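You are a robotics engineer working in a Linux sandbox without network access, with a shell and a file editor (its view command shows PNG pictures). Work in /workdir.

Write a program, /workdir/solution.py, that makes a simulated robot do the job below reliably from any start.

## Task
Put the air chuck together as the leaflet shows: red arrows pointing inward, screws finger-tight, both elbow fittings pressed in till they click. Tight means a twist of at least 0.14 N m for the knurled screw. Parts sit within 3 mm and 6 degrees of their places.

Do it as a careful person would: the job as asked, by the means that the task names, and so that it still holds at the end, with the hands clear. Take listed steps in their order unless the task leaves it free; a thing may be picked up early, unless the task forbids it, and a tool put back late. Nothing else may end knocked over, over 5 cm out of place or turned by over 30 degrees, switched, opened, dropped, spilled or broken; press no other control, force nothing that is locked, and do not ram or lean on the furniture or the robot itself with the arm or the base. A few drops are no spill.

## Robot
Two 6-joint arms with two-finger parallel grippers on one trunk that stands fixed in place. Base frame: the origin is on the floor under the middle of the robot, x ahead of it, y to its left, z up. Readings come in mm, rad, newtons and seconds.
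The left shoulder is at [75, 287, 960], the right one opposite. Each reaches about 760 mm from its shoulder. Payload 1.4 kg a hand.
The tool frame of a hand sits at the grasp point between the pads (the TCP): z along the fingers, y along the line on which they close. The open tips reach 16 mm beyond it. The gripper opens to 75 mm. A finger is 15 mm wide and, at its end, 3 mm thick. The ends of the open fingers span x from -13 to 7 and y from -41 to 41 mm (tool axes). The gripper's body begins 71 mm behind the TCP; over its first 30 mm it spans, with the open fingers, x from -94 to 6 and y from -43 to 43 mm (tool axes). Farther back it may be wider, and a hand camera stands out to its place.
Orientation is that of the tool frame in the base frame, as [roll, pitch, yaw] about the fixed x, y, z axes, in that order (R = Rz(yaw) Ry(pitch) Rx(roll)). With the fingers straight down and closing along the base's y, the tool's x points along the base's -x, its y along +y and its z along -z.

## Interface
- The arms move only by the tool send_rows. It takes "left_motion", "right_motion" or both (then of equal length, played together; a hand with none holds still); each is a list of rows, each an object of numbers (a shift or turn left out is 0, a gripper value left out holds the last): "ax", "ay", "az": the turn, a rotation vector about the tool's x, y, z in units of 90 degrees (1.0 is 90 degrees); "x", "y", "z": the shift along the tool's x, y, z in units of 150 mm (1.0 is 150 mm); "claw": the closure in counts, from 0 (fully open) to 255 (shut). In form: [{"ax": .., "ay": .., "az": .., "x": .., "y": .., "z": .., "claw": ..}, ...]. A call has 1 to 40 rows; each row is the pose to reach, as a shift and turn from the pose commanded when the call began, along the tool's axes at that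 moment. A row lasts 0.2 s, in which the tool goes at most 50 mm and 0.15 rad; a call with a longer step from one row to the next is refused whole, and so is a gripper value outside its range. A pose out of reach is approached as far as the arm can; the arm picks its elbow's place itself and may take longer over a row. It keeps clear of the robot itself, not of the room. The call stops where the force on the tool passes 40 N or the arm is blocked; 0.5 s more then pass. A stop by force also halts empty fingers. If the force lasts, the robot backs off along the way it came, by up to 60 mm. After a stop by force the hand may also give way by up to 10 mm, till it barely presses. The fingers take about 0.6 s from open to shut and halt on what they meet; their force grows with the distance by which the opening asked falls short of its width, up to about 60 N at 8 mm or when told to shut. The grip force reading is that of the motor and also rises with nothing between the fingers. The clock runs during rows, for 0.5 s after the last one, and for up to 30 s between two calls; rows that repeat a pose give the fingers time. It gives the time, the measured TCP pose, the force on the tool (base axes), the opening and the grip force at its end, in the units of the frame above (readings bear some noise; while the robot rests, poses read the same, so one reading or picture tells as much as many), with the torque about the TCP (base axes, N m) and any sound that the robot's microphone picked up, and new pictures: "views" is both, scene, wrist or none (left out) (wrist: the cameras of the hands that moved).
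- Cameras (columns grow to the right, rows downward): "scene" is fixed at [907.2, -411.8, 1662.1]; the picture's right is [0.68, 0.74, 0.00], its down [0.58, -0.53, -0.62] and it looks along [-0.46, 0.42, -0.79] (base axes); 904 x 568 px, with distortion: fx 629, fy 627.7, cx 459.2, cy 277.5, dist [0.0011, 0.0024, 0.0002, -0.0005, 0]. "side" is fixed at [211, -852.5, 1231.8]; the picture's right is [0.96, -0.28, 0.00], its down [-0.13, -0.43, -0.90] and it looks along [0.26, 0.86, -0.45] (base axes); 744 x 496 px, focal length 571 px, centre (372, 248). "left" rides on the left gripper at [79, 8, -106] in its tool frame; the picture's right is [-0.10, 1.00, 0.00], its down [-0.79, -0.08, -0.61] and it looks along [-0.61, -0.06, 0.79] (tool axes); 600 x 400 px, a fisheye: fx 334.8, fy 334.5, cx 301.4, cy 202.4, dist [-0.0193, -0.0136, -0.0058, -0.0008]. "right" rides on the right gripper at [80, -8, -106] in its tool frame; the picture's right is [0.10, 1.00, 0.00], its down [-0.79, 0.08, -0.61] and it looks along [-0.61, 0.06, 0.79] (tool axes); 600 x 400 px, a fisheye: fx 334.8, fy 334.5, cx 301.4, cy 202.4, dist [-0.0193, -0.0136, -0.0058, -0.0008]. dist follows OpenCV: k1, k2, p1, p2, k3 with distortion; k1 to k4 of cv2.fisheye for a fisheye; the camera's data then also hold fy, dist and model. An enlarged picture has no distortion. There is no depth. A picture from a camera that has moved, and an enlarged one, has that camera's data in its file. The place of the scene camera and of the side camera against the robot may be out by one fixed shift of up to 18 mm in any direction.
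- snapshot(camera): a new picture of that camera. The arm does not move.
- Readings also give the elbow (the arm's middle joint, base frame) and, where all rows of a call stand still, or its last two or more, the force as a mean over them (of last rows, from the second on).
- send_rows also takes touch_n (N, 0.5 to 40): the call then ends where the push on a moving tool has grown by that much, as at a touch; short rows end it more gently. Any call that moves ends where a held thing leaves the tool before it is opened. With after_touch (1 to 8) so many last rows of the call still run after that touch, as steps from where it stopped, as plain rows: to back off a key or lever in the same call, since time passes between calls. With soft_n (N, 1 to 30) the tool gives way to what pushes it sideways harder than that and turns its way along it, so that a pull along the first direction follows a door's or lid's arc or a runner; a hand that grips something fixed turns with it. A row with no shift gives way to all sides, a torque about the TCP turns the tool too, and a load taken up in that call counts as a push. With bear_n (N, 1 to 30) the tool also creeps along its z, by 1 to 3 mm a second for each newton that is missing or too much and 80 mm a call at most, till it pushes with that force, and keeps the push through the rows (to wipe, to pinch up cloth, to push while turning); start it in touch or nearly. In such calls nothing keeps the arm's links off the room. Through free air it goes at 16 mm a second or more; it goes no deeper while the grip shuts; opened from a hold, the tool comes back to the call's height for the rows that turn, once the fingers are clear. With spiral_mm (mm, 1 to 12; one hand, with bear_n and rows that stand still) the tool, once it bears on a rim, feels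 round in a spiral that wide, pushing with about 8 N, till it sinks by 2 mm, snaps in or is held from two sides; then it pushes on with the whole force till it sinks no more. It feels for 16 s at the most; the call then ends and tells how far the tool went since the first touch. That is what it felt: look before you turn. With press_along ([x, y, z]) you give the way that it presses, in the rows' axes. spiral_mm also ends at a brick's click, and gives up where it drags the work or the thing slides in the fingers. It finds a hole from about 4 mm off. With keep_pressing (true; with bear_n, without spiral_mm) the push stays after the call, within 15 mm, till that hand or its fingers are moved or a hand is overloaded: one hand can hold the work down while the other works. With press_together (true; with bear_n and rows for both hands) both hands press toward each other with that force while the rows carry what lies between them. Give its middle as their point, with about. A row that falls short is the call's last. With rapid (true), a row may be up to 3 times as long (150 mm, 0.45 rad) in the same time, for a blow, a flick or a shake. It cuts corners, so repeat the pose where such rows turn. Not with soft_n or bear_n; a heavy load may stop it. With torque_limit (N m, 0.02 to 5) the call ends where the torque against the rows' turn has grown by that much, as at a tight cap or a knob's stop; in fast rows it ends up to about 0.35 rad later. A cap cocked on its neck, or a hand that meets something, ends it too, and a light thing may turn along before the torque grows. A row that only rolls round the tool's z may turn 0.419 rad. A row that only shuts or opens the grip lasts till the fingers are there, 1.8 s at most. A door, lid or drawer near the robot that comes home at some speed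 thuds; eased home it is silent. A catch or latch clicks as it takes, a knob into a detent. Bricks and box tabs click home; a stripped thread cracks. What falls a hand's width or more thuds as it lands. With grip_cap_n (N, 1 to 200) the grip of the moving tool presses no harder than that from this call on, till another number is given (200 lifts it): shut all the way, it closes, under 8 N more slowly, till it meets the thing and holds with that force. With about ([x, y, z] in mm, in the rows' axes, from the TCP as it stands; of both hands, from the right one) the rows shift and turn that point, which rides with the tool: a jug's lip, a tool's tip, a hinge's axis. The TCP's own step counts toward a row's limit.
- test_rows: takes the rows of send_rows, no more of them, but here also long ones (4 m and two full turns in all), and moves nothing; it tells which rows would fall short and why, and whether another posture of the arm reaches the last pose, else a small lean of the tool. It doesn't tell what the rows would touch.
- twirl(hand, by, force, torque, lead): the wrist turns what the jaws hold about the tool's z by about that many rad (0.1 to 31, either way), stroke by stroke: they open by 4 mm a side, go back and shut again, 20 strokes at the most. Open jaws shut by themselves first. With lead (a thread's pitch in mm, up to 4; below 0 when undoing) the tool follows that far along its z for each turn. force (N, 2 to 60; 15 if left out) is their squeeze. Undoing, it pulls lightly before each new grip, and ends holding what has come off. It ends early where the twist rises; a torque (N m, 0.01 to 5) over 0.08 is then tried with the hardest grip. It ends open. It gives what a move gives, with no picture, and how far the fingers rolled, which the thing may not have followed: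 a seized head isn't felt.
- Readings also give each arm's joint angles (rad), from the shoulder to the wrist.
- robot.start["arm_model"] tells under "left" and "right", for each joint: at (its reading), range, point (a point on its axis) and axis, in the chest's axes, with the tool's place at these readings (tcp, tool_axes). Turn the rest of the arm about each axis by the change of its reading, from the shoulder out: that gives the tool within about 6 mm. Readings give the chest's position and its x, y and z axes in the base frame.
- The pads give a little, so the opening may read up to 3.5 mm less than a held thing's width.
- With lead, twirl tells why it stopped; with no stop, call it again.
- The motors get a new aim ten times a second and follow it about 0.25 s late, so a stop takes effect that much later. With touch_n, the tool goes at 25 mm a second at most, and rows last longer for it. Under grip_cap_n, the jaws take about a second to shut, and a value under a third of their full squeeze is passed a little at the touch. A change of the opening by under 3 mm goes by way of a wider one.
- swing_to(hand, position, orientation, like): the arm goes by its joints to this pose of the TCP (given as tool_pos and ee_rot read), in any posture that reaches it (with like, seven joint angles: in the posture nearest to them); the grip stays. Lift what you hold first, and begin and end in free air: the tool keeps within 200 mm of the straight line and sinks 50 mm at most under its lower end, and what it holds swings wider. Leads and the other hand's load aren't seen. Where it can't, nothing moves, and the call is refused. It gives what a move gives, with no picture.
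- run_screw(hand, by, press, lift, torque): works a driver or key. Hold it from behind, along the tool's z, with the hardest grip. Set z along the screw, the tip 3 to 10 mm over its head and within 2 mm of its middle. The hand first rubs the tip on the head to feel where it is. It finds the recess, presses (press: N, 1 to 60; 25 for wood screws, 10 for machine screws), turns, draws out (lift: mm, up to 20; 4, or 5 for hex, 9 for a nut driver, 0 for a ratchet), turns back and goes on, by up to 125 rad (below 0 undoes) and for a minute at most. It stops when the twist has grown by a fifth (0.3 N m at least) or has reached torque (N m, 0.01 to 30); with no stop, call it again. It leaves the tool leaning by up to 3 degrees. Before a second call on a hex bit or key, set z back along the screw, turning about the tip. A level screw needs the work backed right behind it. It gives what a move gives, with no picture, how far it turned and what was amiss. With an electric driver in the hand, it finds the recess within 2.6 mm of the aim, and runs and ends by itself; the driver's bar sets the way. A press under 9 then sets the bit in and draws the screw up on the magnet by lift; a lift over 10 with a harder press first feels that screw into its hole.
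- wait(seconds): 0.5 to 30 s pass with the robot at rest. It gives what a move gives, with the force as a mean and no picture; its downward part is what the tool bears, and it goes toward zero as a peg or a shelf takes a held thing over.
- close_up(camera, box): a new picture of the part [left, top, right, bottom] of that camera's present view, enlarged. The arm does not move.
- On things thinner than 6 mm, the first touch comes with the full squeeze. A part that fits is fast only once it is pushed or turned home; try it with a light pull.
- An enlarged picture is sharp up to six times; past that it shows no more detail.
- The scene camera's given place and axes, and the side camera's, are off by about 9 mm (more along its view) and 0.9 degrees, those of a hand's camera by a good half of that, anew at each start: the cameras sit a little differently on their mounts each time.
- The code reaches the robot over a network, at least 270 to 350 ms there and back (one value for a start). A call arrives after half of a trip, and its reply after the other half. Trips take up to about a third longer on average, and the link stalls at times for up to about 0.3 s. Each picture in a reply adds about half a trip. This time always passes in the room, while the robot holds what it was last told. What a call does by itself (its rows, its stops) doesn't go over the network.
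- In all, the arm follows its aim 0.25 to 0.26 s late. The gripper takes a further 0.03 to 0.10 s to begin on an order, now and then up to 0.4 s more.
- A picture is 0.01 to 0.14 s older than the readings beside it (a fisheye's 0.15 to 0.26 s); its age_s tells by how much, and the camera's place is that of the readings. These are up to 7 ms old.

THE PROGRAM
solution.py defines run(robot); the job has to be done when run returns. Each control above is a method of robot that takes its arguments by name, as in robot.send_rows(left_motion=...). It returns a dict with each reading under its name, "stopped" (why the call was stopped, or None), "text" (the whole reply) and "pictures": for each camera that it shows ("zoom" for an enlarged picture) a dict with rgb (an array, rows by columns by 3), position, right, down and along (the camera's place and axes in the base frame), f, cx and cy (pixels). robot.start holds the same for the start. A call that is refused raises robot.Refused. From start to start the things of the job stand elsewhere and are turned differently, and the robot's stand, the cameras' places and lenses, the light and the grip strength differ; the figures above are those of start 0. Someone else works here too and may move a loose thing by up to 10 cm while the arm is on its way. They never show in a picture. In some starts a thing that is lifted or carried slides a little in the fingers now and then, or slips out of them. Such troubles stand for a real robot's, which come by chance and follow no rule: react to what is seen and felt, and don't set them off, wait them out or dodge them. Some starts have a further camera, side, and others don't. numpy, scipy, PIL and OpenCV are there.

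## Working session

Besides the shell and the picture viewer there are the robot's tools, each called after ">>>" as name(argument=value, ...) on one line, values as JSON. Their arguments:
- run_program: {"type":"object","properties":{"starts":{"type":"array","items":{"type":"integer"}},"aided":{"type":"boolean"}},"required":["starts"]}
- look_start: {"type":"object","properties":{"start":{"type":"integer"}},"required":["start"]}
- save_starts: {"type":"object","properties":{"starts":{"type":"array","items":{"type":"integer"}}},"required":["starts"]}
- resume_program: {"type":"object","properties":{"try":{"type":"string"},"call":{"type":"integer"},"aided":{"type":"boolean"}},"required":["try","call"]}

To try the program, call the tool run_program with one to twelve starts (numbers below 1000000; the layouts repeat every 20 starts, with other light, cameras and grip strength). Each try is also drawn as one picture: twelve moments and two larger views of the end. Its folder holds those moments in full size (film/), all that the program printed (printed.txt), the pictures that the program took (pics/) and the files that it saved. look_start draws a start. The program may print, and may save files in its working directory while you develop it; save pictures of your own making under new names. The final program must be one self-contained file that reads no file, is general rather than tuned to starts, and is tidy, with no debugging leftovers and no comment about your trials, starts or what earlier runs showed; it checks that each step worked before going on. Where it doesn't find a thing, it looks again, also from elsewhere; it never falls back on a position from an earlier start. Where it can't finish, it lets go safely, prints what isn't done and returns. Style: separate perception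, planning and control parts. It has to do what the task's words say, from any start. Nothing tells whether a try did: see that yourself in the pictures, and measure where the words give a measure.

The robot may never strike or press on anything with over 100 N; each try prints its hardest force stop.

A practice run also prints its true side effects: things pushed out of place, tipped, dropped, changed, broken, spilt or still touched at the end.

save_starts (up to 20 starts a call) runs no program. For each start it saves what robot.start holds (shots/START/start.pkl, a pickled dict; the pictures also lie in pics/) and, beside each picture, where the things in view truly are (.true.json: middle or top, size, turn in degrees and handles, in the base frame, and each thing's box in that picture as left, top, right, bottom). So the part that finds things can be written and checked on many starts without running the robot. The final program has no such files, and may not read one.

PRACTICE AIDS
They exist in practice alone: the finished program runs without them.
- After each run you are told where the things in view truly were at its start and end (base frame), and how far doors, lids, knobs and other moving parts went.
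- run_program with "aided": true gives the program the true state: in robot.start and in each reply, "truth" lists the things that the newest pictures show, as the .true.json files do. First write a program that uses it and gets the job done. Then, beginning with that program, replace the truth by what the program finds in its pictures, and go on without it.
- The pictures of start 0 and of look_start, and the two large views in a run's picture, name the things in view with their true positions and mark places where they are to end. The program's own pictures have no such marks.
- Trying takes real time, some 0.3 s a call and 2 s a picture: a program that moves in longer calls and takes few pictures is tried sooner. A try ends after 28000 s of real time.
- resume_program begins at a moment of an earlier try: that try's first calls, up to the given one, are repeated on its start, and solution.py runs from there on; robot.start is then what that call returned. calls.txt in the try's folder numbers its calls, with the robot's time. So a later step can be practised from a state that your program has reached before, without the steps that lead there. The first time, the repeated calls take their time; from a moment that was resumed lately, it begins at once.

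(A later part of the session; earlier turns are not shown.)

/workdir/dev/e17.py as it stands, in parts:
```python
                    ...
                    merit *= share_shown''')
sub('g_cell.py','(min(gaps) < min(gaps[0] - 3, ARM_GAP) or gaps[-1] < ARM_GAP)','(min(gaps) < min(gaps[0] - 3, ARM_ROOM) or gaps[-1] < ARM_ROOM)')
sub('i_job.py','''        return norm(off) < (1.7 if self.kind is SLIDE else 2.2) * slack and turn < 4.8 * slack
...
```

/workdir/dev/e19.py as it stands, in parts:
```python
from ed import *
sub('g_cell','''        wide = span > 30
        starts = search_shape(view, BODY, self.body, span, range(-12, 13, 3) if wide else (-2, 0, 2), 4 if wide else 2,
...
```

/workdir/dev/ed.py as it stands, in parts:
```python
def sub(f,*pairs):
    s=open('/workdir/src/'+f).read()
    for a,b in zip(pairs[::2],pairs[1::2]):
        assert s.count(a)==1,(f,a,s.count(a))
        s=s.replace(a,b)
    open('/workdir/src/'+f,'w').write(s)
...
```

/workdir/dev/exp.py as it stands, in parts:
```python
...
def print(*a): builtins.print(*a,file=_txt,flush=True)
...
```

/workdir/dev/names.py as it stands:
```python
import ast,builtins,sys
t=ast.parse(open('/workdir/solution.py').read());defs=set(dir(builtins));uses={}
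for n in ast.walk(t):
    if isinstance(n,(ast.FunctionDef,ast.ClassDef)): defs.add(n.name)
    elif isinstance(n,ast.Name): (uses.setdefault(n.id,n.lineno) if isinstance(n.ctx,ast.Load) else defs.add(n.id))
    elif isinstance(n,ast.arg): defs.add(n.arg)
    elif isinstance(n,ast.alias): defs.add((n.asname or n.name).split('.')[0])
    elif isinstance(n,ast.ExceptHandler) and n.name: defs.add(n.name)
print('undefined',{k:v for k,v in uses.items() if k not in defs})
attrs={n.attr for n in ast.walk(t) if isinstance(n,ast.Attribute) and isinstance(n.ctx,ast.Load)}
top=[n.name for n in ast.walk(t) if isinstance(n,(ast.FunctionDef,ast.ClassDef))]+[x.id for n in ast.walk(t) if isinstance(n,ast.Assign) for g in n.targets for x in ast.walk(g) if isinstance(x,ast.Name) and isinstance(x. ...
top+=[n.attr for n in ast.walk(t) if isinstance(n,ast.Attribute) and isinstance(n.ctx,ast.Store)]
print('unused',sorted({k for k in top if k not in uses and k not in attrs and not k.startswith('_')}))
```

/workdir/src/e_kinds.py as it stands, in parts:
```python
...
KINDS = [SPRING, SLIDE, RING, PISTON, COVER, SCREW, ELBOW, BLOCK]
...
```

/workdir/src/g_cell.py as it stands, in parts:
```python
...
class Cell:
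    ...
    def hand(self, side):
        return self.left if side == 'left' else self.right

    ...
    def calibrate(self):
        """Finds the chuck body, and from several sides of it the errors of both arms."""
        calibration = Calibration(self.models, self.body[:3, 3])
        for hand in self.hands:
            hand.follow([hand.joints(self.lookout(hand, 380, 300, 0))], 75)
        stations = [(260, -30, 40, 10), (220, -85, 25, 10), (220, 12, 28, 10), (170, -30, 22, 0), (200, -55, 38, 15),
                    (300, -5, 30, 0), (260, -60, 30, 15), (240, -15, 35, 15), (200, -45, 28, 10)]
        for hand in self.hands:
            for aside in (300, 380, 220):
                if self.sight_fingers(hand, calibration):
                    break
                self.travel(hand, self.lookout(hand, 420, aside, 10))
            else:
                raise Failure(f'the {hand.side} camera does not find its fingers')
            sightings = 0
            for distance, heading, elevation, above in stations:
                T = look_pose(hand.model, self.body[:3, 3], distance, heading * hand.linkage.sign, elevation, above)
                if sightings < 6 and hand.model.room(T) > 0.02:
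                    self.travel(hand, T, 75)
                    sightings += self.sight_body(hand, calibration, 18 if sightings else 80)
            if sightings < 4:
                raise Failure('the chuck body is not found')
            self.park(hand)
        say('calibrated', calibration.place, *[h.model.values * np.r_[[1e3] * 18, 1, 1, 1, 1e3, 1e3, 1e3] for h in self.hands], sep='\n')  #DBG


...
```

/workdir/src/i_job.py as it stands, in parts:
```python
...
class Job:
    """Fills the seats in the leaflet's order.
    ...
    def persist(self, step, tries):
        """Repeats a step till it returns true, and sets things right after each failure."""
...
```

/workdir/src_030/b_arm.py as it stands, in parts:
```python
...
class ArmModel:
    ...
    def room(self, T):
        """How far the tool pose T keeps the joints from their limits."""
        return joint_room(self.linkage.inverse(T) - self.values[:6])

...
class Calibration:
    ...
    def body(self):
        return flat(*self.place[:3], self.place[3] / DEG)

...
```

```bash
cd /workdir; cat src/h_handle.py src/h_screw.py
```

```text
# ======================================================================================
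# Handling: taking a part up, bringing it over its seat, and setting it in
# ======================================================================================


class Handler:
    def __init__(self, cell):
        self.cell = cell

    def look_at(self, hand, thing, span):
        """Measures a loose thing anew with the hand's own camera, unless too much of it is hidden from there."""
        shape = thing.kind.shape
        if share_shown(hand.camera[:3, 3], shape, thing.T, self.cell.solids(thing)) < (0.4 if span > 4 else 0.75):
            say(' hidden', span)  #DBG
            return
        view = self.cell.view(hand, ring_of_points(thing.middle, shape.radius + span + 4, (-12, 12)))
        others = [level_solid(thing.ground - 1)] + self.cell.solids(thing)
        fit = refine(view, thing.kind, thing.T, others, span, 10 if span > 4 else 0, 3, 2 if thing.astray else 0.7)
        say(' look', thing.kind.name, 'share %.2f' % fit.share, fit.count, 'moved', fit.T[:3, 3] - thing.T[:3, 3], 'yaw %.1f' % yaw_of(fit.T))  #DBG
        shot('look', view, [(shape, fit.T)], others)  #DBG
        if fit.share < 0.5:
            self.cell.miss(thing)
            raise Failure(f'the {thing.kind.name} is not where it was')
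        turn = norm(rotvec(fit.T @ inv(thing.T))) / DEG
        thing.update(fit, view.camera[:3, 3])
        if turn > 20:
            raise Failure(f'the {thing.kind.name} lies turned')

    def take(self, thing, move):
        """Grips a loose thing and lifts it."""
        cell, kind, hold, grip = self.cell, thing.kind, move.grip.hold, move.grip.T
        hand, opening = cell.hand(move.grip.side), hold.width + 2 * move.start.spare
        thing.T = planned = move.start.T

        def tool(lift=0.0):
            level = pose(thing.T[:3, 3], yawed(yaw_of(thing.T @ inv(planned))) @ planned[:3, :3])
            return shifted(level @ grip, UP * lift)

        cell.travel(hand, tool(55), min(opening + 20, 75))
        self.look_at(hand, thing, 8)
        hand.move(tool(25), opening)
        held_up = 0
        for tries in range(5):
            hand.move(tool(), pace=0.2, free=not thing.astray)
            too_high = hand.T[2, 3] - tool()[2, 3]
            self.look_at(hand, thing, 3)
            off = hand.T[:3, :3].T @ (tool()[:3, 3] - hand.T[:3, 3])
            say(' grasp off', off, rotvec(inv(hand.T) @ tool()) / DEG)  #DBG
            if norm(off) < 2.0 + 0.4 * tries:
                break
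            held_up = held_up + 1 if min(too_high, hand.T[2, 3] - tool()[2, 3]) > 3.5 else 0
            if held_up > 1:
                tips = apply(hand.T, [(1, side * (hand.width / 2 + 2), 14) for side in (1, -1)])
                thing.bumps += [(Post(), pose(tip)) for tip in tips]
                raise Failure(f'something is in the way beside the {kind.name}')
            hand.rise(6)
        else:
            raise Failure(f'the fingers do not get to the {kind.name}')
        hand.set_jaws(0, kind.squeeze)
        say(' gripped', hand.width)  #DBG
        if not hold.spans(hand.width):
            thing.astray = True
            cell.miss(thing)
            raise Failure(f'the {kind.name} is not in the fingers')
        cell.loose.remove(thing)
        seen = inv(hand.T) @ thing.T
        square = turned(inv(grip), [0, rotvec(seen @ grip)[1], 0], hold.tip)
        hand.load = Thing(kind, shifted(square, (apply(seen, hold.point) - hold.tip) * [1, 0, 1]))
        hand.rise(32)

    def set_down(self, hand, T, spare, rest=None):
        """Stands the carried part on the bench in the pose T, from which it may topple into the pose rest."""
        rest = T if rest is None else rest
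        self.cell.travel(hand, shifted(T, UP * 16) @ inv(hand.load.T))
        hand.move(shifted(T, UP * 3) @ inv(hand.load.T), pace=0.15)
        hand.press(hand.load.middle, 1.2, 0.8 * bool(hand.load.kind.proud), (T - hand.carried)[:3, 3] * UP)
        say(' set down', untwist(inv(T) @ hand.carried) * [1, 1, 1, 57, 57, 57])  #DBG
        hand.relax()
        self.let_go(hand, shifted(rest, (hand.carried - T)[:3, 3] * [1, 1, 0]), spare, 35)

    def both_views(self, hand, centre, radius):
        """Views of the carried part by its own camera and, if it finds the chuck from somewhere, by the other."""
        cell, watcher, eyes = self.cell, hand.other, []
        views = [cell.register(hand, centre, radius)]
        for tries in range(3):
            try:
                if tries:
                    cell.watch(watcher, hand.load.kind.shape, hand.carried, hand.camera[:3, 3], eyes)
                eyes.append(watcher.camera[:3, 3])
                return views + [cell.register(watcher, centre, radius)]
            except NotSeen:
                continue
        return views

    def measure(self, hand):
        """Measures the carried part against the chuck."""
        cell, load = self.cell, hand.load
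        centre = apply(hand.carried, load.kind.shape.middle)
        radius = max(load.kind.shape.radius + 14, 55)
        views = self.both_views(hand, centre - UP * 8, radius)
        for view in views:
            view.blockers = hand.solids[:1] + hand.other.solids[:1]
        prior = prior_about(hand.carried, hand.T @ pose(FINGERTIP), [2, 0.5, 2], [3, 3, 3] if load.kind.big else [1, 3, 1])
        fit = fit_shape(views, load.kind.shape, hand.carried, prior, 2.5, cell.solids())
        if fit.share < 0.65:
            starts = [shifted(turned(hand.carried, hand.T[:3, 1] * a * DEG, apply(hand.T, FINGERTIP)), hand.T[:3, :3] @ d)
                      for a in (-8, 0, 8) for d in ((0, 0, 0), (3, 0, 0), (-3, 0, 0), (0, 0, 3), (0, 0, -3))]
            fits = [fit_shape(views, load.kind.shape, hand.carried, prior / 4, 3, cell.solids(), T) for T in starts]
            fit = max([fit, *fits], key=lambda f: f.share)
        say(' measure share %.2f' % fit.share, fit.count, 'change', untwist(inv(hand.carried) @ fit.T) * [1, 1, 1, 57, 57, 57])  #DBG
        for view in views:  #DBG
            shot('measure', view, [(load.kind.shape, fit.T), view.chuck], cell.solids()[1:])  #DBG
        if fit.share < 0.4:
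            raise Failure(f'the {load.kind.name} is not seen in the fingers')
        load.T = inv(hand.T) @ fit.T

    def landing(self, hand, foot, height):
        """Where a point of the tool comes down to this height if the shoulder alone moves; and the Jacobian."""
        point = apply(hand.T, foot)
        J = hand.linkage.jacobian(hand.q + hand.model.values[:6], point)[:3]
        return point + J[:, 1] * (height - point[2]) / J[2, 1], J - np.outer(J[:, 1], J[2] / J[2, 1]), J

    def approach(self, hand, mouth, gap=5.0):
        """Brings the part gap mm over the pose mouth, on the line along which the shoulder alone lowers it."""
        for _ in range(3):
            J = hand.linkage.jacobian(hand.joints(mouth @ inv(hand.load.T)), mouth[:3, 3])[:3, 1]
            over = shifted(mouth, J / J[2] * gap)
            if hand.carried[2, 3] < over[2, 3] + 5:
                hand.rise(over[2, 3] + 8 - hand.carried[2, 3])
            hand.move(over @ inv(hand.load.T), pace=0.2)
            off, turn = self.errors(hand, mouth)
            say(' approach off', off, 'turn', turn, 'height %.1f' % (hand.carried[2, 3] - mouth[2, 3]))  #DBG
            if norm(off) < 3 and norm(turn) < 1.5 and hand.carried[2, 3] > mouth[2, 3] + 1.2:
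                return

    def errors(self, hand, mouth):
        """By how much the part would miss the pose mouth: level shift (mm) and turn (degrees)."""
        aim = apply(mouth, hand.load.kind.foot)
        return (aim - self.landing(hand, hand.foot, aim[2])[0])[:2], rotvec(mouth @ inv(hand.carried)) / DEG

    def trim(self, hand, mouth, play=0.7):
        """Turns two wrist joints a little, till the part would come down on the pose mouth."""
        for _ in range(4):
            off = self.errors(hand, mouth)[0]
            say('  trim off', off)  #DBG
            if norm(off) < play:
                return
            J = self.landing(hand, hand.foot, mouth[2, 3])[1][:2, 3:5]
            step = np.linalg.solve(J.T @ J + 100 * np.eye(2), J.T @ off)
            step[np.abs(step) * np.linalg.norm(J, axis=0) < play / 2] = 0
            hand.nudge(np.r_[0, 0, 0, step, 0])

    def land(self, hand, height):
        """Lowers the part to this height with the shoulder alone."""
        J = self.landing(hand, hand.foot, height)[2]
        hand.nudge(np.eye(6)[1] * (height - hand.carried[2, 3]) / J[2, 1], free=False)

    def enter(self, hand, mouth):
        """Sways the part on the rim of its seat, with a pull that grows as it strays; returns whether it has sunk in."""
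        pull = np.zeros(3)
        for sway in (0.4, 1.0, 1.3, 1.7):
            off = hand.short_of(mouth)
            pull[:2] += np.clip(0.25 * off[:2], -0.7, 0.7)
            hand.press(hand.foot, 1.8, sway, [*off[:2], min(off[2], 0)], pull)
            say(' swayed', -hand.short_of(mouth) @ mouth[:3, :3], rotvec(inv(mouth) @ hand.carried) / DEG)  #DBG
            if hand.short_of(mouth)[2] > 2.2:
                return True
        return False

    def bed(self, hand, goal):
        """Pushes a part that has entered its seat down to the pose goal; returns whether it is there."""
        for force in (1.5, 2.5, 4.0):
            off = hand.short_of(goal)
            hand.press(hand.foot, force, 0.3 * force, [*off[:2], min(off[2], 0)])
            say(' bedded', apply(inv(goal), hand.carried[:3, 3]), rotvec(inv(goal) @ hand.carried) / DEG)  #DBG
            if hand.short_of(goal)[2] > -1.5:
                break
        return hand.short_of(goal)[2] > -2

    def snug(self, hand, goal, way):
        """Pushes a bedded part along a level way, against the wall that lies just beyond the pose goal."""
        for force in (1.5, 2.0, 3.0):
            missing = max(hand.short_of(goal) @ way, 0)
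            hand.press(hand.foot, 0.7, shift=way * (missing + 2.5), aside=way * force)
            say(' snug', apply(inv(goal), hand.carried[:3, 3]), rotvec(inv(goal) @ hand.carried) / DEG)  #DBG
            if hand.short_of(goal) @ way < 0:
                return

    def stations(self, hand, seat, hold):
        """The pose in which the part enters its seat, and that in which it is let go, with the fingers over the chuck.

        A part that is held at one side leans, so that its far side is down already.
        """
        kind, goal = hand.load.kind, seat
        short = max(hold.short + hold.point[2] - apply(inv(hand.load.T), hold.tip)[2], 0) if hold.short else 0
        if kind is RING:
            far = apply(seat, -hold.point * [1, 1, 0])
            goal, short = turned(seat, np.cross(unit(seat[:3, 3] - far), UP) * short / (2 * norm(hold.point[:2])), far), 0
        return shifted(goal, UP * kind.depth - seat[:3, :3] @ hold.snug), shifted(goal, UP * short)

    def insert(self, hand, seat, hold):
        """Sets the carried part into its seat, as far as the fingers let it go without force."""
        cell, kind, snug = self.cell, hand.load.kind, seat[:3, :3] @ hold.snug
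        rim = cell.level(0) if kind is SPRING else seat[2, 3] + kind.depth
        over = shifted(self.stations(hand, seat, hold)[0], UP * (rim - seat[2, 3] - kind.depth + 16))
        cell.travel(hand, over @ inv(hand.load.T))
        cell.watch(hand.other, kind.shape, hand.carried, hand.camera[:3, 3])
        for _ in range(4):
            self.measure(hand)
            mouth, goal = self.stations(hand, seat, hold)
            self.approach(hand, mouth)
            if kind is SPRING:
                cell.register(hand, apply(hand.carried, (0, 0, 45)), 70)
            else:
                self.measure(hand)
            self.trim(hand, mouth)
            self.land(hand, mouth[2, 3] - 1.5)
            say(' landed', -hand.short_of(mouth) @ mouth[:3, :3], rotvec(inv(goal) @ hand.carried) / DEG)  #DBG
            done = self.enter(hand, mouth) and self.bed(hand, shifted(goal, UP * kind.proud - snug))
            if done and snug.any():
                self.snug(hand, goal, unit(snug))
                done = hand.short_of(goal)[2] > -4
            hand.relax()
            if done:
                return
            hand.rise(over[2, 3] - hand.carried[2, 3])
        raise Failure(f'the {kind.name} does not go in')

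    def push_home(self, thing, seat):
        """Takes a slide to the end of its notch: the fingers close lightly on its inner end and the chuck's outer wall."""
        cell = self.cell
        between = shifted(seat, (thing.T - seat)[:3, 3] / 2)
        place = Place(SLIDE, between, cell.solids(), 25)
        grip = min(all_grips(cell.models, OVER_WALL, range(16, 57, 4)), key=lambda g: g.cost + place.stance(g)[0])
        hand, tool = cell.hand(grip.side), between @ grip.T
        say('PUSH', grip.side, grip.tilt, place.stance(grip)[0], (thing.T - seat)[:3, 3])  #DBG
        if place.stance(grip)[1] is None:
            raise Failure('there is no room to push the slide')
        cell.travel(hand, shifted(tool, UP * 22), 75)
        cell.register(hand, thing.middle, 65, [thing.solid])
        hand.poise(tool)
        hand.set_jaws(0, 10)
        say(' pushed', hand.width, apply(inv(tool), hand.T[:3, 3]))  #DBG
        hand.set_jaws(75)
        hand.rise(35)
        thing.T = seat
        return hand

    def click_in(self, hand):
        """Pushes a fitting that stands in its port harder and harder, till it clicks."""
        hand.heard = ''
        for force in (12, 15, 19, 24):
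            reply = hand.press(hand.foot, force)
            say(' click?', force, apply(inv(self.cell.body), hand.carried[:3, 3]), reply[hand.side + '_force'], hand.heard)  #DBG
            hand.load.fast = 'snap' in hand.heard or 'click' in hand.heard
            hand.relax()
            if hand.load.fast:
                return

    def let_go(self, hand, T, spare, rise):
        """Leaves the part in the pose T: opens the fingers by spare mm a side and lifts them off."""
        thing, hand.load = hand.load, None
        thing.T, thing.handed = T, True
        self.cell.loose.append(thing)
        hand.relax()
        hand.set_jaws(hand.width + 1 + 2 * spare)
        hand.rise(rise)

    def part_hands(self):
        """Draws the idle hand back where the two are so close that it may keep the other from moving."""
        hand = max(self.cell.hands, key=lambda h: (not h.load, h.T[2, 3]))
        for back, aside, up in ((-15, 45, 25), (0, 15, 45), (-40, 35, 0)):
            if balls_gap(hand.balls, hand.other.balls) < ARM_ROOM:
                say(' PART', hand.side, balls_gap(hand.balls, hand.other.balls))  #DBG
                with suppress(Stopped):
                    hand.move(shifted(hand.T, (back, aside * hand.linkage.sign, up)), free=False)

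    def withdraw(self, hand):
        """Brings a hand up and out of trouble, with the part that it holds."""
        if hand.shut and not hand.load:
            hand.set_jaws(hand.width + 9)
        lowest = min(apply(hand.T, FINGERTIP)[2], hand.carried[2, 3] if hand.load else np.inf)
        if lowest < self.cell.level(35):
            hand.rise(min(self.cell.level(40) - lowest, 70))

    def inspect(self, hand, thing):
        """Measures a thing at its seat from two sides; if it is out of place, then as it lies."""
        cell, kind = self.cell, thing.kind
        views, others = cell.sights(hand, thing), cell.solids(thing)
        starts = [shifted(thing.T, UP * z) for z in np.arange(0, kind.depth + 2, 2.5)]
        if kind is SLIDE:
            starts += [thing.T @ flat(x, 0, 0, yaw) for x in (0, -4, -8) for yaw in (0, 180)]
        fit = max((fit_part(views, kind, T, spread(2, 3), 2.5, others) for T in starts), key=lambda f: f.share)
        say(' INSPECT', kind.name, len(views), 'share %.2f' % fit.share, fit.count, untwist(inv(thing.T) @ fit.T) * [1, 1, 1, 57, 57, 57])  #DBG
        for view in views:  #DBG
            shot('inspect', view, [(kind.shape, fit.T), view.chuck], others[1:])  #DBG
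        if fit.share < 0.55:
            cell.miss(thing)
            raise Failure(f'the {kind.name} is not seen at its seat')
        return fit.T


class Screwing:
    """Runs a knurled screw that stands in its hole down with the fingers, stroke by stroke, till it is tight."""

    HOLD, OPEN = Hold((0, 0, 23), 0, 20), 29
    TIGHT = 0.18

    def __init__(self, cell, screw):
        self.cell, self.screw, self.T = cell, screw, screw.T
        strokes = plan_strokes(cell.models, self.HOLD, self.T, cell.solids(screw))
        say('strokes', strokes)  #DBG
        if strokes is None:
            raise Failure('there is no room to turn the screw')
        side, tilt, self.first, self.last = strokes
        self.hand, self.grip = cell.hand(side), grip_pose(self.HOLD, tilt)

    def tool(self, heading):
        return pose(self.T[:3, 3], yawed(heading)) @ self.grip

    def arc(self, heading):
        """Joint angles round the screw, from where the hand is to this heading."""
        now = heading_of(self.hand.T)
        headings = np.linspace(now, heading, int(abs(heading - now) / 5) + 2)[1:]
        return [within_limits(self.hand.joints(self.tool(h))) for h in headings]

    def height(self):
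        """How far the screw stands above its seat; None if it does not show."""
        cell, shape = self.cell, SCREW.shape
        try:
            view = cell.register(self.hand, apply(self.T, (0, 0, 15)), 55, [(shape, self.T)])
        except NotSeen:
            return None
        fits = [fit_shape(view, shape, shifted(self.T, UP * z), spread([0.3, 0.3, 3], 1), 2.5, cell.solids(self.screw))
                for z in (0, 3, 6)]
        fit = max(fits, key=lambda f: f.share)
        say('  screw at %.2f' % fit.share, apply(inv(self.T), fit.T[:3, 3]))  #DBG
        if fit.share < 0.65: shot('screw', view, [(shape, fit.T), view.chuck])  #DBG
        return fit.T[2, 3] - self.T[2, 3] if fit.share > 0.5 else None

    def turn(self, start, end, pace, **options):
        """Grips the head and turns it between two headings; returns the twist read, or None if stopped."""
        hand = self.hand
        hand.poise(self.tool(start))
        hand.set_jaws(0)
        try:
            twist = hand.wring(self.arc(end), 2.0, pace, **options)
        except Stopped:
            twist = None
        say(' turn', start, '%.0f' % heading_of(hand.T), 'width', hand.width, 'twist', twist, apply(hand.T, FINGERTIP) - apply(self.T, self.HOLD.point))  #DBG
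        hand.relax()
        hand.set_jaws(self.OPEN)
        return twist

    def is_tight(self):
        """Compares the twist of a short turn of the head with that of the same turn with open fingers."""
        hand, start = self.hand, (self.first + self.last) / 2 + 10
        hand.follow(self.arc(start))
        idle = hand.wring(self.arc(start - 20), 0.0, 0.2)
        hand.follow(self.arc(start))
        twist = self.turn(start, start - 20, 0.2)
        say(' proof', idle, twist)  #DBG
        return twist is not None and twist - idle > self.TIGHT

    def run_down(self):
        cell, hand = self.cell, self.hand
        cell.park(hand.other)
        cell.travel(hand, shifted(self.tool(self.first), UP * 22), self.OPEN)
        hand.move(self.tool(self.first), pace=0.2)
        stopped = False
        for _ in range(26):
            height = self.height()
            self.screw.fast |= height is not None and height < SCREW.proud - 3
            if stopped if height is None else height < (0.7 if stopped else 0.15):
                if self.is_tight():
                    self.screw.fast = True
                    hand.rise(25)
                    return
                hand.follow(self.arc(self.first))
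            limit = {'torque_limit': self.TIGHT} if height is None or height < 1.3 else {}
            stopped = self.turn(self.first, self.last, 0.7, **limit) is None
            hand.follow(self.arc(self.first))
        raise Failure('the screw does not get tight')
```

```bash
cd /workdir/dev; sed -i "s/sub('g_cell',/sub('g_cell.py',/" e19.py; cat >> e19.py <<'E'
sub('g_cell.py',"if sightings < 6 and hand.model.room(T) > 0.02:","if sightings < 6 and (sightings or distance > 210) and hand.model.room(T) > 0.02:")
E
python e19.py; cat > x16.py <<'E'
LIMIT=3000
def exp(cell):
    J=Job(cell);J.persist(J.prepare,3)
    print([sum(t.kind is k for t in cell.loose) for k in KINDS],'%.2f'%min(t.share for t in cell.loose),cell.body[:3,3].round(),'%.0f'%_N['t'])
E
cd ..; python dev/build.py dev/x16.py; python dev/names.py
```

```text
2742 lines
undefined {}
unused ['job_of', 'which']
```

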